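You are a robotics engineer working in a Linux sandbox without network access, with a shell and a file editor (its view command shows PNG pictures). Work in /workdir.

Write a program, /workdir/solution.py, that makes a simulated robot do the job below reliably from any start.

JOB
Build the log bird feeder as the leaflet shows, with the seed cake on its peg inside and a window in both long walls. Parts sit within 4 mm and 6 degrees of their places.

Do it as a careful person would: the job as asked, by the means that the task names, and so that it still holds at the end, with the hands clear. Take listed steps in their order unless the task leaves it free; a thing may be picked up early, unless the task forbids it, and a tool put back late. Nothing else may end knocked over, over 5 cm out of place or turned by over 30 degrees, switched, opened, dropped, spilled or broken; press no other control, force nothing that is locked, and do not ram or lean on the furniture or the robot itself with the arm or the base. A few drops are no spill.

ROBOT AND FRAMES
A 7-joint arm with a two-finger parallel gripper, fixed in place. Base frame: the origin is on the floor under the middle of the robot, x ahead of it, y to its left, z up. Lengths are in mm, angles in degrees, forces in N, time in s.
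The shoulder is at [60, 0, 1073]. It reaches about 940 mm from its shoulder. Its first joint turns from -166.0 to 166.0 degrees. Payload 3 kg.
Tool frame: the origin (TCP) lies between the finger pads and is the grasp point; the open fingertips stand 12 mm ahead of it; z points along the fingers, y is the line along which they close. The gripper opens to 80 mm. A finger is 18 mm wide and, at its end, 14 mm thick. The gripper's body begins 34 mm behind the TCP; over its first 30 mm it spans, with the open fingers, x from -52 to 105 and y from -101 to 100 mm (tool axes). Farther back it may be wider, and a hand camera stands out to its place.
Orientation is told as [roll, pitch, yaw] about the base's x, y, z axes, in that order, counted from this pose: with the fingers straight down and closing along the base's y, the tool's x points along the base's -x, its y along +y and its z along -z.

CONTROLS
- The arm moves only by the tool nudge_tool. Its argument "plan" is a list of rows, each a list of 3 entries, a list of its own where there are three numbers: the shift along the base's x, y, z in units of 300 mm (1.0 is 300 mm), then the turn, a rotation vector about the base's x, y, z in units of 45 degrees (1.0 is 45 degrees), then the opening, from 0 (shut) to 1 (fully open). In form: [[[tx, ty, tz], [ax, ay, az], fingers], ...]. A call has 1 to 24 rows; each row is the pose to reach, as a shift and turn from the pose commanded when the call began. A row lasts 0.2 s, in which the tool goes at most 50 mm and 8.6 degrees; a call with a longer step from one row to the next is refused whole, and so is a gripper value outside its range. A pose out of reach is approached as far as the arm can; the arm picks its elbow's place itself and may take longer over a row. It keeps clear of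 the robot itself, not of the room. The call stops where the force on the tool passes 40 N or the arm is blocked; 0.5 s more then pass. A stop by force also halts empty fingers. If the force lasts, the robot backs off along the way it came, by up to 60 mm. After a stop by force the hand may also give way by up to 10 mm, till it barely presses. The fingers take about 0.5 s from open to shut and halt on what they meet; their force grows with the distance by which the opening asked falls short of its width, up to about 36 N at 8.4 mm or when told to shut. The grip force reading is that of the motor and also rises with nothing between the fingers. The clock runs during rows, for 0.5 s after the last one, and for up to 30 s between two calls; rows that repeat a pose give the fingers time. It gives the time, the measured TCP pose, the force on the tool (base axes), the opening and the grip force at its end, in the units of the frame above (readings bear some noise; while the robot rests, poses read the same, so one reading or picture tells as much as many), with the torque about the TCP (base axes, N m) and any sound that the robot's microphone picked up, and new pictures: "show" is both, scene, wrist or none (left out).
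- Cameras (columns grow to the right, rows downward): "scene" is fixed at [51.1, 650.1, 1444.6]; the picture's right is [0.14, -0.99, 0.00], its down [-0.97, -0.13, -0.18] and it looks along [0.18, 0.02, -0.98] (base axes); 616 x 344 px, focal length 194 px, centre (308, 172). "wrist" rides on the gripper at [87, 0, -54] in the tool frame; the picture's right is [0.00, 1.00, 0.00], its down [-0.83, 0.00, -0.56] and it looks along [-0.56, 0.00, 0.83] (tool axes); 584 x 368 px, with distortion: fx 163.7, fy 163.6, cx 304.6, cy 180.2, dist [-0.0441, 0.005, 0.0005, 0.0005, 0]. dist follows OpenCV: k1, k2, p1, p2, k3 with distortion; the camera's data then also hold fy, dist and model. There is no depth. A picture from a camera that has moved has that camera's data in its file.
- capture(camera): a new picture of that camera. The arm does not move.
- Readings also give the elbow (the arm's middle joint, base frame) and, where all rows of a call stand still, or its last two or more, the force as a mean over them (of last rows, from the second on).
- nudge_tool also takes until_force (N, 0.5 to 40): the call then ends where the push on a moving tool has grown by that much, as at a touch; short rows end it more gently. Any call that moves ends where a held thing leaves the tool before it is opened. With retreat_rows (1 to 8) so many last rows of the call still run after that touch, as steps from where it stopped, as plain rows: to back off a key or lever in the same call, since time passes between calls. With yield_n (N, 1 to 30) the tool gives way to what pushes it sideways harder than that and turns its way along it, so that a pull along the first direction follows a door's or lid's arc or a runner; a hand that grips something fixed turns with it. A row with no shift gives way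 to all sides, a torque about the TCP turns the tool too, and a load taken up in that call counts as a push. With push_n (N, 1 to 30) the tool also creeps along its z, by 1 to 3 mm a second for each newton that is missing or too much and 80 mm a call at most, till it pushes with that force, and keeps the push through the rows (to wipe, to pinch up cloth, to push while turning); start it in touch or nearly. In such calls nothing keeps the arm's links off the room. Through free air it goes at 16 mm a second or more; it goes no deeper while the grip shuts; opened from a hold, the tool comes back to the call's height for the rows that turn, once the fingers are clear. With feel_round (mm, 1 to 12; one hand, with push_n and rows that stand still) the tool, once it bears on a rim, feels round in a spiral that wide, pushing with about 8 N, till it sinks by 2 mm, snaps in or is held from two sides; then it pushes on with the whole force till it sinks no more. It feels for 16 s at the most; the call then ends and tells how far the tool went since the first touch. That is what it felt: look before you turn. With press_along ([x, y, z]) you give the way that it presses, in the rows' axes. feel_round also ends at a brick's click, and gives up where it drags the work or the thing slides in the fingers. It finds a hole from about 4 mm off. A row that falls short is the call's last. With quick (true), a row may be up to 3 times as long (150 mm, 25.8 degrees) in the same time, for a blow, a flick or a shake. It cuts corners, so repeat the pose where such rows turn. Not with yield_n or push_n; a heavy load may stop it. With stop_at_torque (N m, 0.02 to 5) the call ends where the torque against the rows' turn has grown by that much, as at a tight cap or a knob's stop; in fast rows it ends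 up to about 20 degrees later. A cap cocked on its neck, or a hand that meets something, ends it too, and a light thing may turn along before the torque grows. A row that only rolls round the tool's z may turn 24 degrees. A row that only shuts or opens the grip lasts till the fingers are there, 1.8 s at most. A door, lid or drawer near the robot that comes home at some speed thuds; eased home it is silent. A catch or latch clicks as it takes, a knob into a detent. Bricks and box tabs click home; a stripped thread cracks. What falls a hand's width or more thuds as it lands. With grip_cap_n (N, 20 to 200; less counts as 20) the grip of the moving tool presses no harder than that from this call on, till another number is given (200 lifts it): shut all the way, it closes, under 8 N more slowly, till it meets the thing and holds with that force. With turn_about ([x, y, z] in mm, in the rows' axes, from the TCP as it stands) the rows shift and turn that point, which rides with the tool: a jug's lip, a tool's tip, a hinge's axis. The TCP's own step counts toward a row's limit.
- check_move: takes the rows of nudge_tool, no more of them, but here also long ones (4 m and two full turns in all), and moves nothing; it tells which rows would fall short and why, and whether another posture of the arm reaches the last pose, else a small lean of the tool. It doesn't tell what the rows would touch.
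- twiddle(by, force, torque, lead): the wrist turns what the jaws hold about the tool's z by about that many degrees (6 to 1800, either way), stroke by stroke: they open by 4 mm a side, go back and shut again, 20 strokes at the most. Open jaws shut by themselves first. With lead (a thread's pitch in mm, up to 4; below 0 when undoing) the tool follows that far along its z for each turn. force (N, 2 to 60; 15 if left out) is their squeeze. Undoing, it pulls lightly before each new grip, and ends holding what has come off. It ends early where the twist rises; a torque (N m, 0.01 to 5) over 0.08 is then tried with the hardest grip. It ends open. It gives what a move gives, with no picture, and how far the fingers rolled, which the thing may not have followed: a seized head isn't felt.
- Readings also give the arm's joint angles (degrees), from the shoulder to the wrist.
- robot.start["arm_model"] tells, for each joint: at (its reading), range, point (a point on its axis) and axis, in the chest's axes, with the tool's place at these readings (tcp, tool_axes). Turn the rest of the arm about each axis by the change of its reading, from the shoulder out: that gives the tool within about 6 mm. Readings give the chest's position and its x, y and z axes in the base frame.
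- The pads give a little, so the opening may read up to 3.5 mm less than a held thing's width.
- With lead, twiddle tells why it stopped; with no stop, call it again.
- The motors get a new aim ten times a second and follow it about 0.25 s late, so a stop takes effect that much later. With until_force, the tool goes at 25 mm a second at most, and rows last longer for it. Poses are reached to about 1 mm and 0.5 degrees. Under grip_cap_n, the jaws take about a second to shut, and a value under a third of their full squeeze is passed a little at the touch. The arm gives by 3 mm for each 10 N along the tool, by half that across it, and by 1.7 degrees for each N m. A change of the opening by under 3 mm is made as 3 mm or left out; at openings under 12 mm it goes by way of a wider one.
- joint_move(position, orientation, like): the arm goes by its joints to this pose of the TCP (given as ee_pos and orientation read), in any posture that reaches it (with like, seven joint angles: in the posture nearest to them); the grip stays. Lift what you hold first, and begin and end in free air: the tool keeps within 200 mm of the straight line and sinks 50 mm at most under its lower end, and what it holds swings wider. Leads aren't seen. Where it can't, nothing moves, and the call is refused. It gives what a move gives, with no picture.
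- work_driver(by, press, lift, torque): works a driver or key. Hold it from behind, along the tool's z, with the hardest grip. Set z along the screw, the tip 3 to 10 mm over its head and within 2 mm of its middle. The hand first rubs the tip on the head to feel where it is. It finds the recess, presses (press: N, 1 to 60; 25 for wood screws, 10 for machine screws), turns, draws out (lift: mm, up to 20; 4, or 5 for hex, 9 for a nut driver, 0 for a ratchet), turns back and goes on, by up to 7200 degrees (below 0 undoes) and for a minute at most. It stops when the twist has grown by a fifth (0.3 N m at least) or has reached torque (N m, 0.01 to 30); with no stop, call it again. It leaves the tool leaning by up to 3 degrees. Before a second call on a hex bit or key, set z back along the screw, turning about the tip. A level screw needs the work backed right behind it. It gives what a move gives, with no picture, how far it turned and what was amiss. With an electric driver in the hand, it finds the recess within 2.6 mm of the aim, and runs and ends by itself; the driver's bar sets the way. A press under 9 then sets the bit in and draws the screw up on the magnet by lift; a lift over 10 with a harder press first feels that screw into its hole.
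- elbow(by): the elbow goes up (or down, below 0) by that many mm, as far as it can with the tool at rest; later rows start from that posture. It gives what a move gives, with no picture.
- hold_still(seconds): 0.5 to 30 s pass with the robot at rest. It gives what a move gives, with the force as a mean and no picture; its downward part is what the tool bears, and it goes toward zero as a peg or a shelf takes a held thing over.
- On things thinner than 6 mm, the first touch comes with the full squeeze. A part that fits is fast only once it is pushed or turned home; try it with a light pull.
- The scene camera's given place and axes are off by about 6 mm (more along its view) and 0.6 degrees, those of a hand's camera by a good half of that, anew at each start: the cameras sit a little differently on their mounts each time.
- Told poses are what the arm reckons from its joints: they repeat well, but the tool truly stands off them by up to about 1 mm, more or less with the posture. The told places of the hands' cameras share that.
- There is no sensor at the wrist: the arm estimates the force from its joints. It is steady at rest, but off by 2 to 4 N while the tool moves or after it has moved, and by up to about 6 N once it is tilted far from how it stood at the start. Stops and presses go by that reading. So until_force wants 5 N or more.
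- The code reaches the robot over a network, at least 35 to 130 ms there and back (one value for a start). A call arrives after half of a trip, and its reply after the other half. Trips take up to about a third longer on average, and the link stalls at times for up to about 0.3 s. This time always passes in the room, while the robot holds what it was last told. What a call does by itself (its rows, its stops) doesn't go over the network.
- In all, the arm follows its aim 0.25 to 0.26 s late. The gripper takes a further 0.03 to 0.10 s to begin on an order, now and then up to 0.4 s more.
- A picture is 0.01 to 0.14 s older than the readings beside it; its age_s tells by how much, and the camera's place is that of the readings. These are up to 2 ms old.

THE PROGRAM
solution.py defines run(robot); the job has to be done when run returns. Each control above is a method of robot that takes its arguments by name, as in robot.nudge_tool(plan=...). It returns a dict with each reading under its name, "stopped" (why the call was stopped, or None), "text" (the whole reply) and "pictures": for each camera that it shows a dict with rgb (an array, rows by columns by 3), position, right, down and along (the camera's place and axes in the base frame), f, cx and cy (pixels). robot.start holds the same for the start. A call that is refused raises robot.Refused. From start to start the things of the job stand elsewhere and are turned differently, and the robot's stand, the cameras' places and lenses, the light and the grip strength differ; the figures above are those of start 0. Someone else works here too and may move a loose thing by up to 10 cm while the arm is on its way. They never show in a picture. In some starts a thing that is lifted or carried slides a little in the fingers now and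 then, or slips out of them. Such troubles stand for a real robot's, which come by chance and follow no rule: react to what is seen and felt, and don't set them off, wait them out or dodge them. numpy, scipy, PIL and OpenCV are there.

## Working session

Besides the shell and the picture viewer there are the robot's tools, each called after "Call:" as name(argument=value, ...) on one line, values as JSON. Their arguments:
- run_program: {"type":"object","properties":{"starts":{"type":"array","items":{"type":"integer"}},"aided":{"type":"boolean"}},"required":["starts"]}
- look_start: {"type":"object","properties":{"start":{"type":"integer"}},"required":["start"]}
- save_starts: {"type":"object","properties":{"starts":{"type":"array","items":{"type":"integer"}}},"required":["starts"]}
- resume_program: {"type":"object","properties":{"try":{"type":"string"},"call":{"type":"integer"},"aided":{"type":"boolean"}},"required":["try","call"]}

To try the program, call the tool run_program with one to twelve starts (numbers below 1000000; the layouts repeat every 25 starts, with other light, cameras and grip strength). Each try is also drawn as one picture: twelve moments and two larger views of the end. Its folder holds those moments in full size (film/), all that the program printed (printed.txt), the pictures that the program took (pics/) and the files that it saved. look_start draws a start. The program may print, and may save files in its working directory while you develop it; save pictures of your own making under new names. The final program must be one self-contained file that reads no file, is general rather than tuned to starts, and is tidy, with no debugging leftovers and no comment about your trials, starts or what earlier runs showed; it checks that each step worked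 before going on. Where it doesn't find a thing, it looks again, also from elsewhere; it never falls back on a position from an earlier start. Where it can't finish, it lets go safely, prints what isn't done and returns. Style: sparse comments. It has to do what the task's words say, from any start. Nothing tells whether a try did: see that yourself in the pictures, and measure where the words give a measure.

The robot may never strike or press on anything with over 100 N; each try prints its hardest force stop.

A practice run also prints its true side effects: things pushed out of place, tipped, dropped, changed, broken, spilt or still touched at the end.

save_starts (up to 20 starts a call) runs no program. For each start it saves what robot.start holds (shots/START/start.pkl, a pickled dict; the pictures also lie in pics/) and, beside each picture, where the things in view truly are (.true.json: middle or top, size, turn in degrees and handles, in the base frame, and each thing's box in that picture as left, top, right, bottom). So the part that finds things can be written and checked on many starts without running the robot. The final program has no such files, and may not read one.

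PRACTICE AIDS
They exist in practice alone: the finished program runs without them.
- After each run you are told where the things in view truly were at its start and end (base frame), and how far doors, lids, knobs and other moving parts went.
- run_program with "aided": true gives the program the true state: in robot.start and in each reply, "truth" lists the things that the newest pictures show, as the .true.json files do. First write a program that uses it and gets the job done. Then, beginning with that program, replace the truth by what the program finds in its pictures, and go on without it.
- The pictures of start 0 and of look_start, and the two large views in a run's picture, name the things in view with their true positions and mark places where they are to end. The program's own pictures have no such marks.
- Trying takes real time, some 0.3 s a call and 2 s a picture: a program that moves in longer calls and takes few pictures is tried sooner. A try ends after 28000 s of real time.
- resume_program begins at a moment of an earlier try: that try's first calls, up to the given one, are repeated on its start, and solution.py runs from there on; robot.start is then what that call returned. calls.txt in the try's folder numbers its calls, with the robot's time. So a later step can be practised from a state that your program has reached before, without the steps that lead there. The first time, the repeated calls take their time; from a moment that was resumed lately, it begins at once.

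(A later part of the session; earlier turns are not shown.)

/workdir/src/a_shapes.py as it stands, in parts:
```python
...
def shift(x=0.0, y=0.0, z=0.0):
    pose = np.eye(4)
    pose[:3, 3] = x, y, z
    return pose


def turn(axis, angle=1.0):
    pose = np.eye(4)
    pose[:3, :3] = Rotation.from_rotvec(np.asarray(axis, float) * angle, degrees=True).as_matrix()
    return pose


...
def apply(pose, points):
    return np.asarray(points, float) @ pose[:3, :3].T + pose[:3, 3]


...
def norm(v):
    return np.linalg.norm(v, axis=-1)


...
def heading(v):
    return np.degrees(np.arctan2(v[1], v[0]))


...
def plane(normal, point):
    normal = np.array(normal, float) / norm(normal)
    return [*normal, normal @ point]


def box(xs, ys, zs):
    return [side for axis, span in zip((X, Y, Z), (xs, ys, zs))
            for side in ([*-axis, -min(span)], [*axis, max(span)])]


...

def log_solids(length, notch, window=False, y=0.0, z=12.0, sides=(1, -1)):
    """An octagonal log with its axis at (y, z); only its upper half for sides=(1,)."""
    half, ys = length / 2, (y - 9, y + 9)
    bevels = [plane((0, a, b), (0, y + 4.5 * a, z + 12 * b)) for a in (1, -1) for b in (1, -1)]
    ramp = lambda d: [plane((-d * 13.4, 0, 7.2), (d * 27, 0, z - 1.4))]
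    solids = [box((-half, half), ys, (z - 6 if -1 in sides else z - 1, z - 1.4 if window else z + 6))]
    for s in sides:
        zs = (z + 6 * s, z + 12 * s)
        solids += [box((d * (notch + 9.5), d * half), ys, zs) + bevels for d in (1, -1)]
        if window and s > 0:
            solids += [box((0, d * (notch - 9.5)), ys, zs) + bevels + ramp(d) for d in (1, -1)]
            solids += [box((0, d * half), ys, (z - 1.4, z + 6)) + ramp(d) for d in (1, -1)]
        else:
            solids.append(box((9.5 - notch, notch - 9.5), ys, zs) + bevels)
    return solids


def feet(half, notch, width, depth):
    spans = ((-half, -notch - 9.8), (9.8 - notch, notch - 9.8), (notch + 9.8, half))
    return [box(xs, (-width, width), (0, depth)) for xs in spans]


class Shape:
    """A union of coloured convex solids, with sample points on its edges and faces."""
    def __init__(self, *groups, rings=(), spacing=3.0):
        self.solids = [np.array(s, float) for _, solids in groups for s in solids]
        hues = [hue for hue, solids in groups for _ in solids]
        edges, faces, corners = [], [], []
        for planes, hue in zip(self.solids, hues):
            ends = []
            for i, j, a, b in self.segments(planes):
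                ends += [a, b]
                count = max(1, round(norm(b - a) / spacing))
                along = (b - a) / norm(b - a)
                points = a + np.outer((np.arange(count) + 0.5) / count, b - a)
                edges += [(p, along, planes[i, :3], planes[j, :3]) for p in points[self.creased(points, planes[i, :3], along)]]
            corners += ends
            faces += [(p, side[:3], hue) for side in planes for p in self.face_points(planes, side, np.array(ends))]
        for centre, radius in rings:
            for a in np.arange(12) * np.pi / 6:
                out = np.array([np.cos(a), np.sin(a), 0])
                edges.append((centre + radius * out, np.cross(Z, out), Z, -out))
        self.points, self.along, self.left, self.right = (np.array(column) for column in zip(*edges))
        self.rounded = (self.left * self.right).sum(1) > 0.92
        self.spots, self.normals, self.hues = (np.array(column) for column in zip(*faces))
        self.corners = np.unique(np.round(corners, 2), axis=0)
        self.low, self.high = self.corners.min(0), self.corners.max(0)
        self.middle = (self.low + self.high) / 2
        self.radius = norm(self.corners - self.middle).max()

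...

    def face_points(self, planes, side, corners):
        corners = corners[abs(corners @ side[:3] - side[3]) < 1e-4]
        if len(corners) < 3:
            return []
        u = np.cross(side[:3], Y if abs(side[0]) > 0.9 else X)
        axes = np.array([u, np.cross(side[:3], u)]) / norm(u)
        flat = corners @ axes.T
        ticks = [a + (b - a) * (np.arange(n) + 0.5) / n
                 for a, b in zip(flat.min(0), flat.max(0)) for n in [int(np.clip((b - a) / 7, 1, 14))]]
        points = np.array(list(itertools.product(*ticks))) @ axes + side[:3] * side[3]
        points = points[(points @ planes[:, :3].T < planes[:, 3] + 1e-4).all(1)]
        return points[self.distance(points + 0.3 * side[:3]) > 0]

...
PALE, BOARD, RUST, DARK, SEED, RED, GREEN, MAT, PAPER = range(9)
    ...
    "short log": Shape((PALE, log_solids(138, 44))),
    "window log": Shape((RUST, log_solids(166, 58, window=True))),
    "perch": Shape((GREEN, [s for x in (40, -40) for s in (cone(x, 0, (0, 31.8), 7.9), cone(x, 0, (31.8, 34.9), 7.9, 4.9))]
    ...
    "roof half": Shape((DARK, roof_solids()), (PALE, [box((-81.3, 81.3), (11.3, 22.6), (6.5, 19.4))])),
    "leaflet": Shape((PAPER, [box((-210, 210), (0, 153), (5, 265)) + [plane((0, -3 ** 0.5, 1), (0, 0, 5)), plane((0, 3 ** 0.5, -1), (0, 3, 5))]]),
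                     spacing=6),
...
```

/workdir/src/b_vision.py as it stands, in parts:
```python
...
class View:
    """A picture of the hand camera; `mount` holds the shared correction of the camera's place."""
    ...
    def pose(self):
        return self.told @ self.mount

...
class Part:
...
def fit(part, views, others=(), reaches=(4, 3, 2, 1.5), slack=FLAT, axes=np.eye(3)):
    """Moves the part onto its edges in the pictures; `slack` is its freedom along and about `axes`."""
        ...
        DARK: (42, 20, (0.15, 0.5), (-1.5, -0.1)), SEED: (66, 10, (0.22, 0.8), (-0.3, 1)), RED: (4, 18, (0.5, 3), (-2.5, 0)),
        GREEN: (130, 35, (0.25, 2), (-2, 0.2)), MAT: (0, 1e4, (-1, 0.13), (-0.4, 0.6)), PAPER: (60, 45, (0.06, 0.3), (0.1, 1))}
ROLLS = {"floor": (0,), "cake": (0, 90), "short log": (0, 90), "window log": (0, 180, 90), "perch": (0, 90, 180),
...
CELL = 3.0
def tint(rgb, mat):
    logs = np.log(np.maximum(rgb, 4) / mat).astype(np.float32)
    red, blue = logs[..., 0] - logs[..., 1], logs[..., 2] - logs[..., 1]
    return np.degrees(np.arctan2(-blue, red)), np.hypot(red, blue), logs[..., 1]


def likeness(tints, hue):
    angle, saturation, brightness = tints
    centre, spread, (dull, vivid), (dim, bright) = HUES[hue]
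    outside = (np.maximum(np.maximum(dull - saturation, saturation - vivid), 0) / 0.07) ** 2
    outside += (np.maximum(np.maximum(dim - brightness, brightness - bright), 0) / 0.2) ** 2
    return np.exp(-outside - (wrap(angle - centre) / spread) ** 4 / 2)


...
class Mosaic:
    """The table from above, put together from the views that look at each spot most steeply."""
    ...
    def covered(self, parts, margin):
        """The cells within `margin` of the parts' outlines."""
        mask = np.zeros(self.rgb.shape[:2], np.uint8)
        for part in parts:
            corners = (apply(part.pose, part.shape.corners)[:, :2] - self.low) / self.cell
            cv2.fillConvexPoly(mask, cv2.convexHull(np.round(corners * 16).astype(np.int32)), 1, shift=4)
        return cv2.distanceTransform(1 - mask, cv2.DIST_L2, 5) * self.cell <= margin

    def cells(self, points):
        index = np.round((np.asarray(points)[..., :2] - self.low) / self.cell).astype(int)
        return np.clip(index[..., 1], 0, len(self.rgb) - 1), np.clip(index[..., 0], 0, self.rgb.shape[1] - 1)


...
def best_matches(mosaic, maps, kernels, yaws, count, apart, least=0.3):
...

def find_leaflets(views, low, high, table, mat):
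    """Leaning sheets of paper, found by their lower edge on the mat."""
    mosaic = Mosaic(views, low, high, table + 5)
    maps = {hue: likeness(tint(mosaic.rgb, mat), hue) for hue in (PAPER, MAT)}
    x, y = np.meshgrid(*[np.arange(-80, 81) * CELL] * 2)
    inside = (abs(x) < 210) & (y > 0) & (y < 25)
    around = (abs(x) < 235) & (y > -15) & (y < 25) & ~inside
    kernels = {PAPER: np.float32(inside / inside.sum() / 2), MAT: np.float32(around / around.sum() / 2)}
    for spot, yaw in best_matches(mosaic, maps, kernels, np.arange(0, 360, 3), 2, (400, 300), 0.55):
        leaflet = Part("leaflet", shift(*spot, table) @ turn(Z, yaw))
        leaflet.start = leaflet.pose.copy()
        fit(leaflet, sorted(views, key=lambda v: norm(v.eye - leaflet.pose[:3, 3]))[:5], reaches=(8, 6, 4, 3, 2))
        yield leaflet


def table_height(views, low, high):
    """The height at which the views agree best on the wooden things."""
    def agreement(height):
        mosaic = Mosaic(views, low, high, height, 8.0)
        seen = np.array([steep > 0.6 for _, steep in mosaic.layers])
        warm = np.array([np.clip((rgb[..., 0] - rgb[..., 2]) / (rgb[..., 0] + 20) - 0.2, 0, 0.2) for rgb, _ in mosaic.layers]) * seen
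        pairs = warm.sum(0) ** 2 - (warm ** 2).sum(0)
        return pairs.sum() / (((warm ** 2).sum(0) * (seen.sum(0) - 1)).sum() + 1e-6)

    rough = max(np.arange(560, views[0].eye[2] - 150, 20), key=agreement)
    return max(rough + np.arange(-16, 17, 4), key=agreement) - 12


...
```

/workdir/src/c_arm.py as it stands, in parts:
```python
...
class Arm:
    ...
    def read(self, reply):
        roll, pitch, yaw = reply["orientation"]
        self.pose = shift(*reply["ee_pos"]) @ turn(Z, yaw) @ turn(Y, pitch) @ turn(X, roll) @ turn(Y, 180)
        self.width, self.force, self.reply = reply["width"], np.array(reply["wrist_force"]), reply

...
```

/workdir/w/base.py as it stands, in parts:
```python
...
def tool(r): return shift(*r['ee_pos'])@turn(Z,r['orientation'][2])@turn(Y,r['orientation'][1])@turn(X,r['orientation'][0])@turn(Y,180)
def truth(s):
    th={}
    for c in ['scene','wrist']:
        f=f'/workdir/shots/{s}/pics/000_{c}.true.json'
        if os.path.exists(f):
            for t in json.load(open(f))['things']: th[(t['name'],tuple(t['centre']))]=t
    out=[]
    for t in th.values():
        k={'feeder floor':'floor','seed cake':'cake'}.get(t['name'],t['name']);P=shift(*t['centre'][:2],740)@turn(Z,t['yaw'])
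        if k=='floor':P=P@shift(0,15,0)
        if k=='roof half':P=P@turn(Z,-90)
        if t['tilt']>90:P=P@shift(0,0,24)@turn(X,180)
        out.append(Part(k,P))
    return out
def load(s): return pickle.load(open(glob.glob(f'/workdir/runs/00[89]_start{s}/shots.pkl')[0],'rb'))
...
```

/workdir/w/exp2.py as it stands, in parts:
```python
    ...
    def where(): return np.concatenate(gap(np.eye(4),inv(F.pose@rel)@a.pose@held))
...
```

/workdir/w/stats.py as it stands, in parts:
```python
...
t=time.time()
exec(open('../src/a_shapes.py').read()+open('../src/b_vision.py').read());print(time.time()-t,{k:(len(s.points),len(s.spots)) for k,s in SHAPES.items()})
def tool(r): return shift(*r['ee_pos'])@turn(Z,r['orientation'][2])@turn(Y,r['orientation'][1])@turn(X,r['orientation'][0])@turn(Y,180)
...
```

View /workdir/w/a.png

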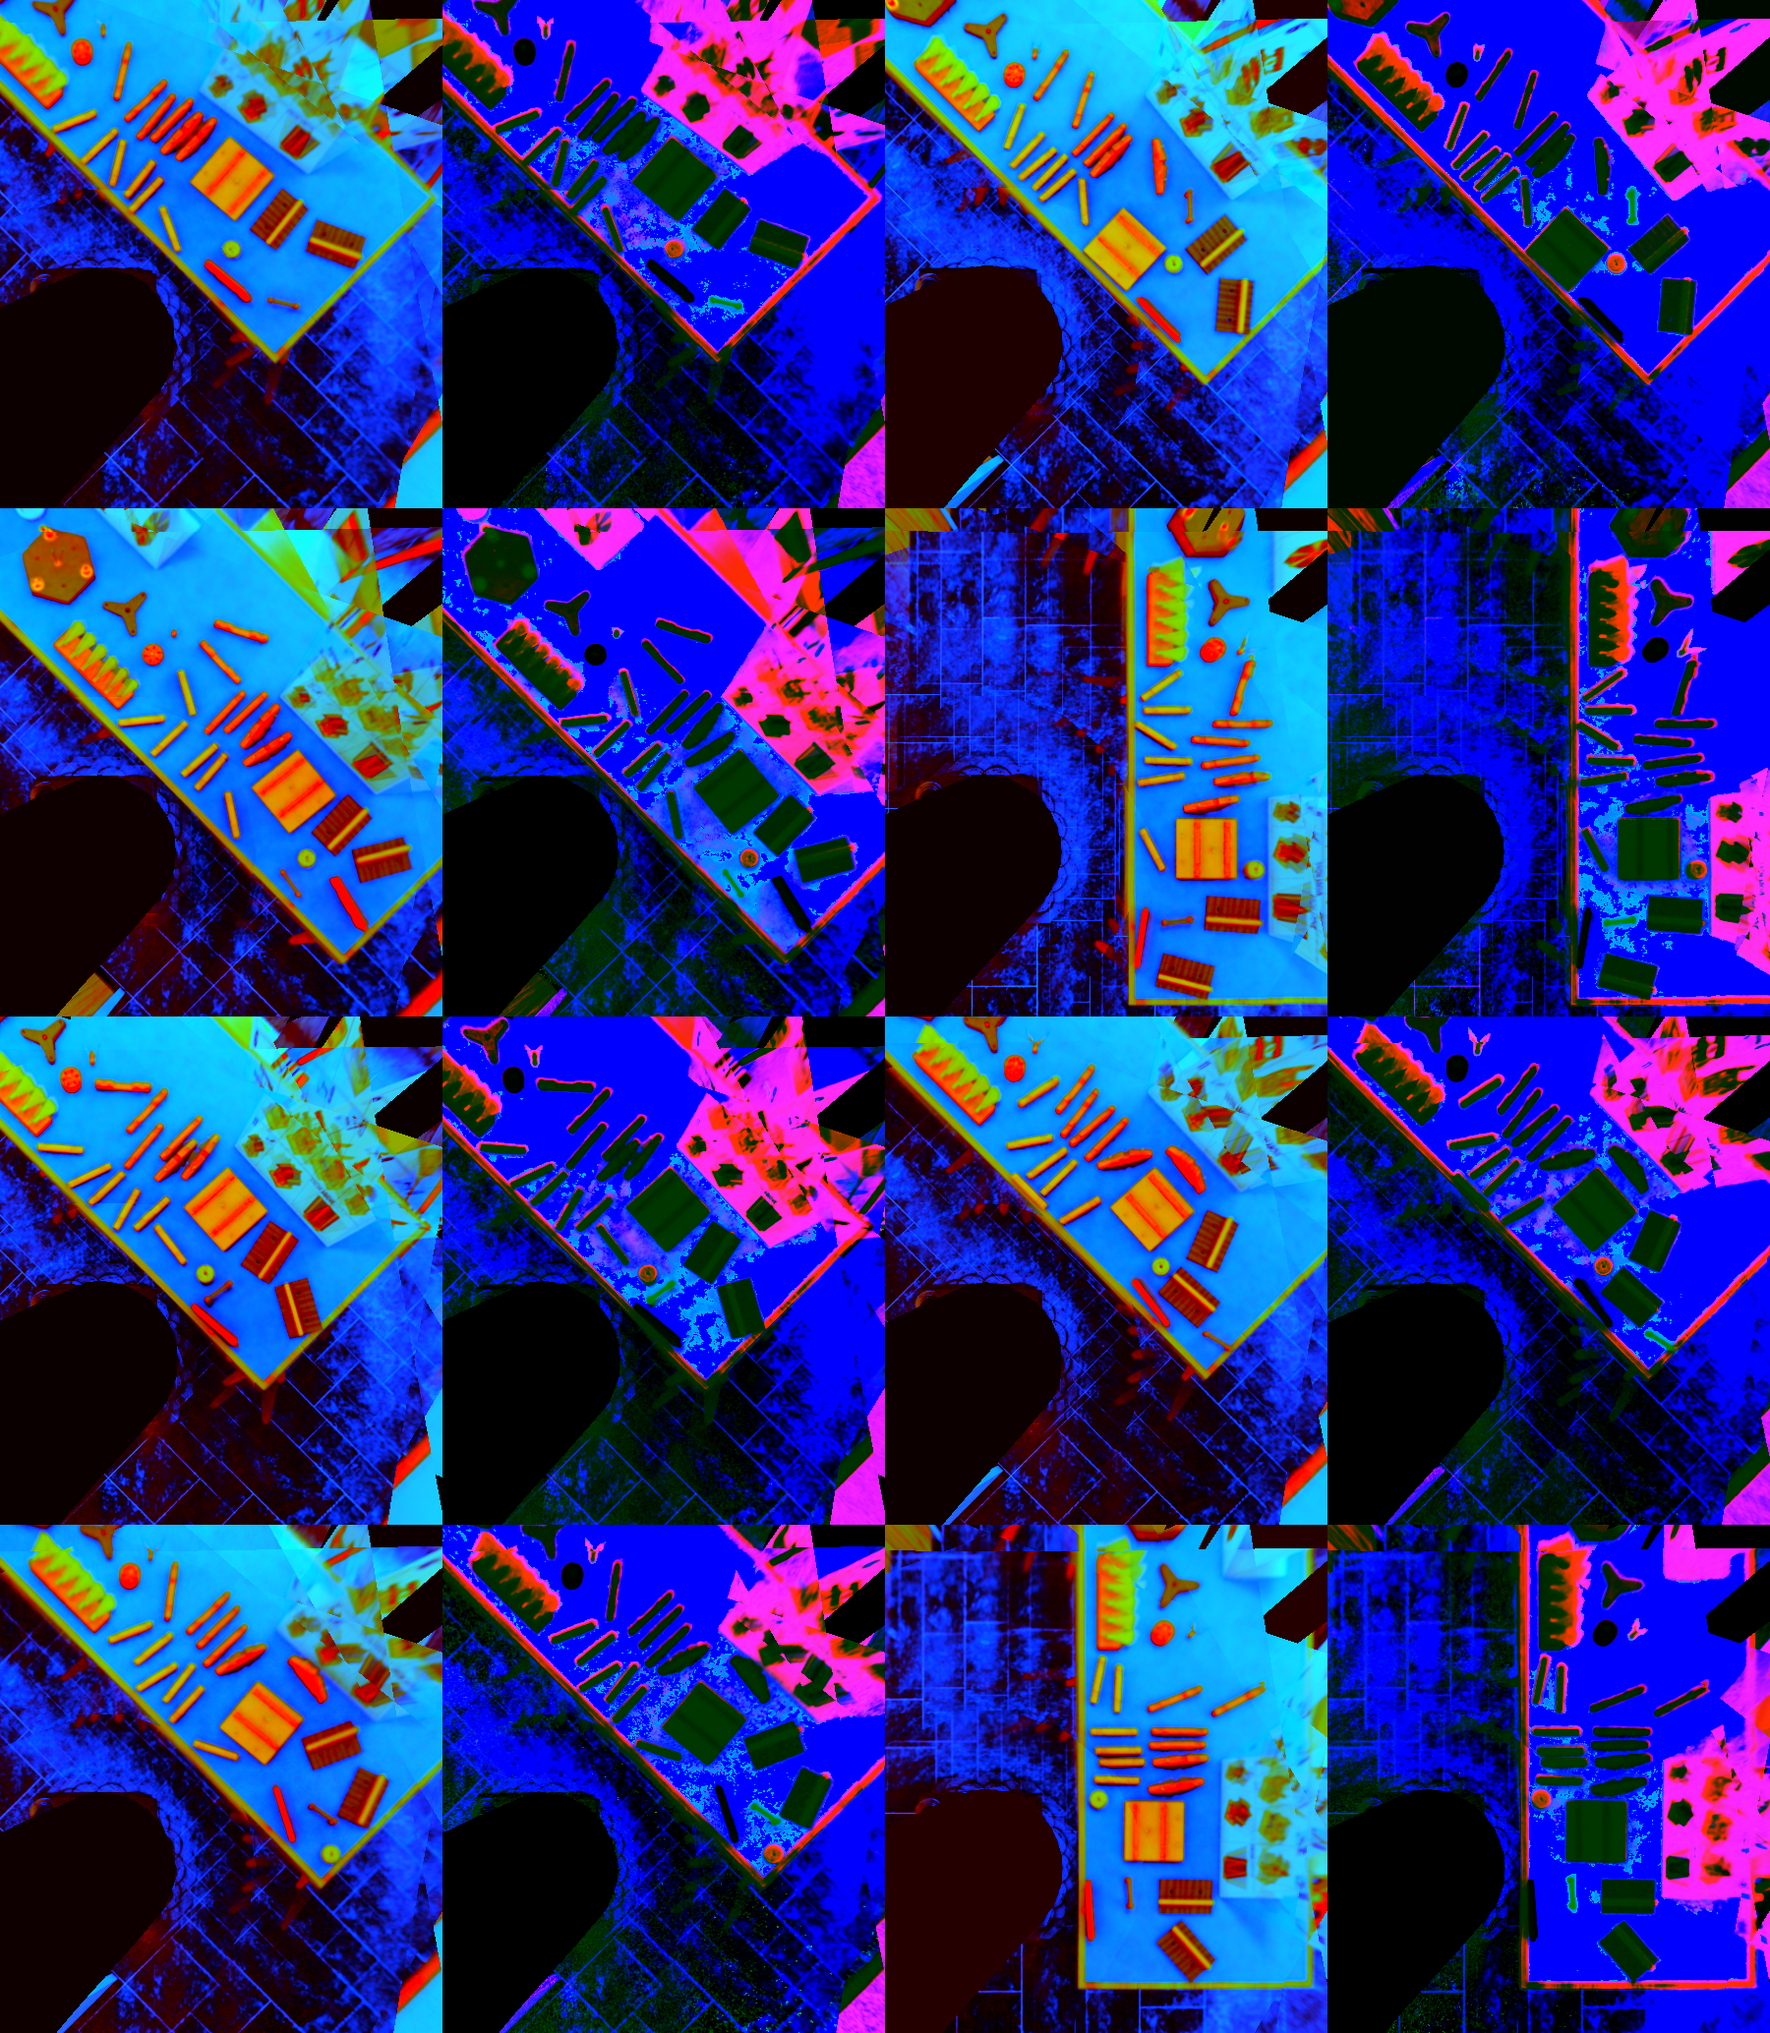

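```bash
cd /workdir; python3 - <<'E'
s=open('src/a_shapes.py').read()
a=s.index("def log_solids");b=s.index("def feet")
s=s[:a]+'''def log_solids(length, notch, window=0, y=0.0, z=12.0, sides=(1, -1)):
    """An octagonal log with its axis at (y, z); `window` is the side that is cut out, 1 for the top."""
    half, ys = length / 2, (y - 9, y + 9)
    bevels = [plane((0, a, b), (0, y + 4.5 * a, z + 12 * b)) for a in (1, -1) for b in (1, -1)]
    ramp = lambda d: [plane((-d * 13.4, 0, 7.2 * window), (d * 27, 0, z - 1.4 * window))]
    core = (z - 6 * window, z - 1.4 * window) if window else (z - 6 if -1 in sides else z - 1, z + 6)
    solids = [box((-half, half), ys, core)]
    for s in sides:
        zs = (z + 6 * s, z + 12 * s)
        solids += [box((d * (notch + 9.5), d * half), ys, zs) + bevels for d in (1, -1)]
        if s == window:
            solids += [box((0, d * (notch - 9.5)), ys, zs) + bevels + ramp(d) for d in (1, -1)]
            solids += [box((0, d * half), ys, (z - 1.4 * s, z + 6 * s)) + ramp(d) for d in (1, -1)]
        else:
            solids.append(box((9.5 - notch, notch - 9.5), ys, zs) + bevels)
    return solids


'''+s[b:]
s=s.replace("edges, faces, corners = [], [], []","edges, faces, corners, skin = [], [], [], []")
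s=s.replace('''self.face_points(planes, side, np.array(ends))]
''','''self.face_points(planes, side, np.array(ends), 7, 14)]
            skin += [self.face_points(planes, side, np.array(ends), spacing, 200) for side in planes]
''')
s=s.replace('''        self.low, self.high = self.corners''','''        self.skin = np.vstack(skin + [self.points, self.corners]).astype(np.float32)
        self.low, self.high = self.corners''')
s=s.replace("def face_points(self, planes, side, corners):","def face_points(self, planes, side, corners, spacing, most):").replace("            return []\n        u =","            return np.zeros((0, 3))\n        u =").replace("np.clip((b - a) / 7, 1, 14)","np.clip((b - a) / spacing, 1, most)")
s=s.replace('''    "window log": Shape((RUST, log_solids(166, 58, window=True))),''','''    "notch-up log": Shape((RUST, log_solids(166, 58, window=1))),
    "notch-down log": Shape((RUST, log_solids(166, 58, window=-1))),''')
a=s.index('    "leaflet"')
s=s[:a]+'''    "leaflet": Shape((PAPER, [box((-210, 210), (0, 300), (5, 265))
                              + [plane((0, d * 3 ** 0.5, 1), (0, 150, 264.8)) for d in (1, -1)]]), spacing=4),
}
'''
open('src/a_shapes.py','w').write(s)
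s=open('src/b_vision.py').read()
s=s.replace("MAT: (0, 1e4, (-1, 0.13), (-0.4, 0.6)), PAPER: (60, 45, (0.06, 0.3), (0.1, 1))}","MAT: (0, 1e4, (-1, 0.03), (-1, 1)), PAPER: (50, 25, (0.14, 0.3), (0, 1))}")
a=s.index("ROLLS = ");b=s.index("CELL = ")
s=s[:a]+s[b:]
a=s.index("def find_leaflets");b=s.index("def table_height(")
s=s[:a]+'''def find_leaflet(views, low, high, table, mat, facing):
    """The leaflet stands like a tent; it is found by its lower edge on the mat."""
    mosaic = Mosaic(views, low, high, table + 5)
    maps = {hue: likeness(tint(mosaic.rgb, mat), hue) for hue in (PAPER, MAT)}
    x, y = np.meshgrid(*[np.arange(-80, 81) * CELL] * 2)
    sheet = (abs(x) < 210) & (y > 0) & (y < 40)
    around = (abs(x) < 235) & (y > -20) & (y < 40) & ~sheet
    sheet, around = np.float32(sheet / sheet.sum()), np.float32(around / around.sum())
    kernels = {PAPER: sheet - around, MAT: around - sheet}
    for spot, yaw in best_matches(mosaic, maps, kernels, facing - 90 + np.arange(-60, 61, 2), 1, (0, 0), 0.9):
        leaflet = Part("leaflet", shift(*spot, table) @ turn(Z, yaw))
        fit(leaflet, sorted(views, key=lambda v: norm(v.eye - leaflet.pose[:3, 3]))[:5], reaches=(6, 4, 3, 2))
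        return leaflet
    return None


class Ground:
    """The extent of the mat, and points that outline unknown things on it."""

    def __init__(self, views, low, high, table, mat, known):
        self.mosaic = Mosaic(views, low, high, table, 6.0)
        claimed = self.mosaic.covered(known, 14)
        bare = (likeness(tint(self.mosaic.rgb, mat), MAT) > 0.5) & (self.mosaic.steepness > 0.6)
        _, labels = cv2.connectedComponents(cv2.erode(np.uint8(bare), np.ones((3, 3))))
        beside = labels[self.mosaic.covered(known[:1], 60) & (labels > 0)]
        outline = cv2.convexHull(cv2.findNonZero(np.uint8(labels == np.bincount(beside, minlength=2).argmax())))
        self.mat = cv2.fillConvexPoly(np.zeros_like(labels, np.uint8), outline, 1) > 0
        solid, points = self.mat & ~claimed, []
        for height in table + np.r_[8:70:10, 80:280:20]:
            layers = Mosaic(views, low, high, height, 6.0).layers
            solid &= ~np.any([(likeness(tint(rgb, mat), MAT) > 0.5) & (steep > 0.4) for rgb, steep in layers], axis=0)
            points.append(self.mosaic.points[solid] + (height + 5 - table) * Z)
        self.clutter = np.vstack(points)

    def holds(self, points):
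        return self.mat[self.mosaic.cells(points)].all(-1)


'''+s[b:]
open('src/b_vision.py','w').write(s)
E
sed -i "s/if t\['tilt'\]>90:P=P@shift(0,0,24)@turn(X,180)/if k=='window log':k='notch-down log' if t['tilt']>90 else 'notch-up log'/" w/base.py
cat >> w/base.py <<'E'
def detected(s):
    D,z,mat,M=pickle.load(open(f'/workdir/w/det{s}.pkl','rb'));P=[]
    for k,p,sc in D:
        if k=='window log':
            k='notch-up log'
            if p[2,2]<0:k='notch-down log';p=p@shift(0,0,24)@turn(X,180)
        q=Part(k,p);q.score=sc;P.append(q)
    out=[]
    for ks,n in [(['floor'],1),(['roof half'],2),(['cake'],1),(['ridge'],1),(['perch'],1),(['notch-up log','notch-down log','gable'],6),(['short log'],6)]:
        out+=[p for p in P if p.kind in ks][:n]
    return out,z,mat,M
E
cat > w/t2.py <<'E'
from base import *
import sys
ims=[]
for s in map(int,sys.argv[2:]):
    st,S=load(s);P,z,mat,M=detected(s);V=[View(p,tool(r),80,M) for r,p in S];t=time.time()
    lo,hi=(-300,-500),(1100,1100)
    L=find_leaflet(V,lo,hi,z,mat,heading(P[0].middle));t1=time.time()-t
    G=Ground(V,lo,hi,z,mat,P+[L])
    print(s,round(t1,1),round(time.time()-t,1),L.pose[:3,3],round(heading(L.pose[:,0])),len(G.clutter))
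    pickle.dump((L.pose,G.clutter,G.mat),open(f'leaf{s}.pkl','wb'))
    im=G.mosaic.rgb.copy();im[~G.mat]*=.5
    for c in G.clutter: im[G.mosaic.cells(c)]=(255,0,255) if c[2]-z>100 else (255,0,0) if c[2]-z>55 else (255,255,0) if c[2]-z>45 else (0,255,0)
    im[G.mosaic.cells(apply(L.pose,L.shape.points))]=(0,255,255)
    ims.append(cv2.resize(np.clip(im,0,255).astype(np.uint8)[::-1],None,fx=2,fy=2,interpolation=0))
sheet(ims,4,sys.argv[1])
E
cd w; export OMP_NUM_THREADS=1; (python3 t2.py a.png 0 1 2 3 5 6 7 8 9 10 11 12 > o1.txt 2>&1 &  python3 t2.py b.png 13 14 15 16 17 18 19 20 21 22 23 24 > o2.txt 2>&1; wait); cat o1.txt o2.txt
```

```text
0 2.0 6.7 [472.6  645.29 738.44] -37 5318
1 1.8 6.4 [810.87 -38.23 741.53] -92 5662
2 1.8 6.5 [619.01 515.87 741.67] -43 5531
3 1.7 6.5 [678.42 397.59 741.23] -38 15434
5 2.0 5.5 [472.52 648.04 732.71] -45 5330
6 1.8 4.9 [548.08 617.89 739.06] -44 5654
7 1.8 6.7 [533.22 597.79 741.11] -47 4283
8 1.7 5.0 [623.8  599.07 740.58] -50 5926
9 1.8 5.1 [651.3  558.54 734.68] -42 6092
10 1.9 6.4 [603.6  450.67 742.69] -46 6385
11 1.9 5.0 [578.94 573.23 745.7 ] -55 6476
12 1.8 6.8 [698.94 325.24 732.84] -45 17165
13 2.1 5.2 [565.37 567.44 743.04] -41 6417
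14 1.8 5.0 [868.89 -42.56 739.33] -90 657
15 1.8 6.5 [556.24 499.6  742.5 ] -47 3190
16 1.5 4.8 [664.3  483.75 745.34] -54 1837
17 1.7 6.3 [615.91 529.37 740.33] -42 5695
18 1.8 6.7 [493.47 666.38 746.13] -46 4742
19 1.7 6.5 [642.09 664.78 733.18] -47 6226
20 1.7 6.4 [611.88 505.01 734.94] -59 6593
21 1.8 6.4 [693.28 589.48 734.56] -43 5509
22 1.8 6.3 [611.01 376.99 740.34] -47 16270
23 2.0 6.8 [722.93 122.97 739.47] -91 1083
24 1.9 5.4 [602.56 552.   738.89] -46 6588
```

View /workdir/w/a.png

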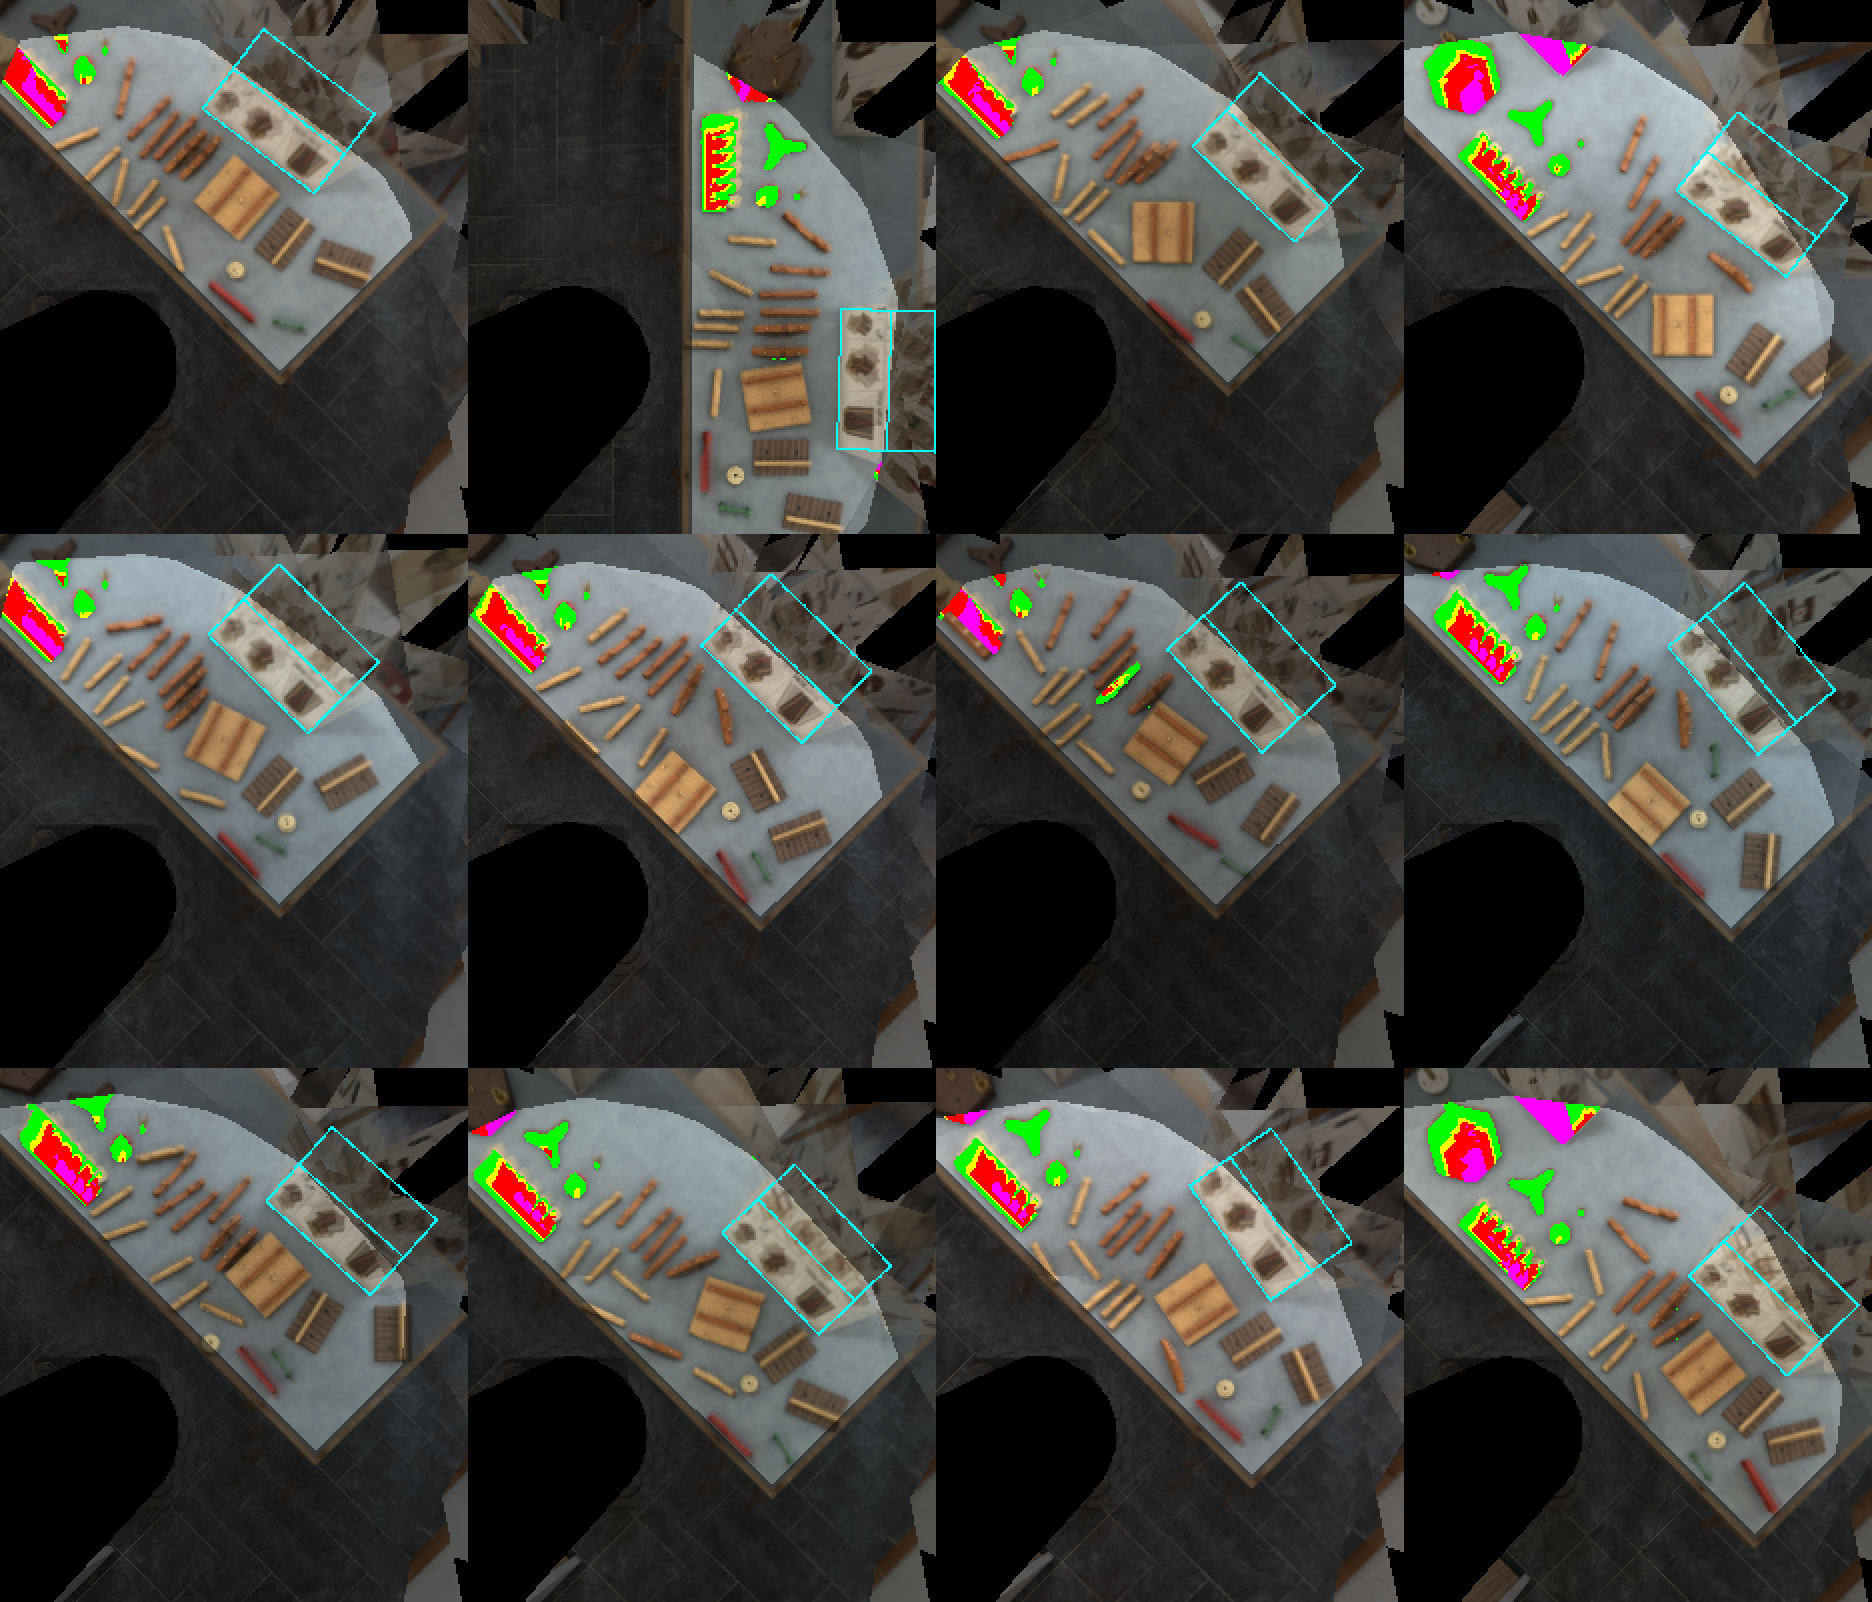

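```bash
cd /workdir; python3 - <<'E'
s=open('src/b_vision.py').read()
a=s.index("        solid, points = self.mat & ~claimed");b=s.index("    def holds(")
s=s[:a]+'''        heights, misfits = np.r_[8:80:8, 80:280:20], []
        solid = unknown = self.mat & ~claimed
        for height in heights:
            layers = Mosaic(views, low, high, table + height, 6.0).layers
            colours, seen = np.log(np.array([rgb for rgb, _ in layers]) + 10), np.array([steep > 0.45 for _, steep in layers])
            solid = solid & ~(np.array([likeness(tint(rgb, mat), MAT) > 0.5 for rgb, _ in layers]) & seen).any(0)
            unknown = solid if height == heights[0] else unknown
            colours -= (colours * seen[..., None]).sum(0) / (seen.sum(0)[..., None] + 1e-6)
            spread = ((norm(colours) * seen).sum(0) + 0.05) / np.maximum(seen.sum(0) - 1, 0.1)
            misfits.append(np.where(solid, cv2.blur(np.minimum(spread, 0.4) * unknown, (7, 7)), np.inf))
        tops = heights[np.argmin(misfits, axis=0)]
        self.clutter = self.mosaic.points[unknown] + np.outer(tops[unknown] + 10, Z)

'''+s[b:]
open('src/b_vision.py','w').write(s)
E
cd w; sed -i 's/c\[2\]-z>100 else (255,0,0) if c\[2\]-z>55 else (255,255,0) if c\[2\]-z>45/c[2]-z>70 else (255,0,0) if c[2]-z>60 else (255,255,0) if c[2]-z>52 else (0,120,255) if c[2]-z>45/' t2.py; export OMP_NUM_THREADS=1; (python3 t2.py a.png 0 1 2 3 5 6 7 8 9 10 11 12 > o1.txt 2>&1 &  python3 t2.py b.png 13 14 15 16 17 18 19 20 21 22 23 24 > o2.txt 2>&1; wait); tail -n3 o1.txt o2.txt
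```

```text
==> o1.txt <==
10 2.0 7.7 [603.6  450.67 742.69] -46 1252
11 1.7 5.9 [578.94 573.23 745.7 ] -55 1262
12 1.6 7.2 [698.94 325.24 732.84] -45 2583

==> o2.txt <==
22 1.8 7.6 [611.01 376.99 740.34] -47 2455
23 1.7 7.4 [722.93 122.97 739.47] -91 259
24 1.7 5.6 [602.56 552.   738.89] -46 1299
```

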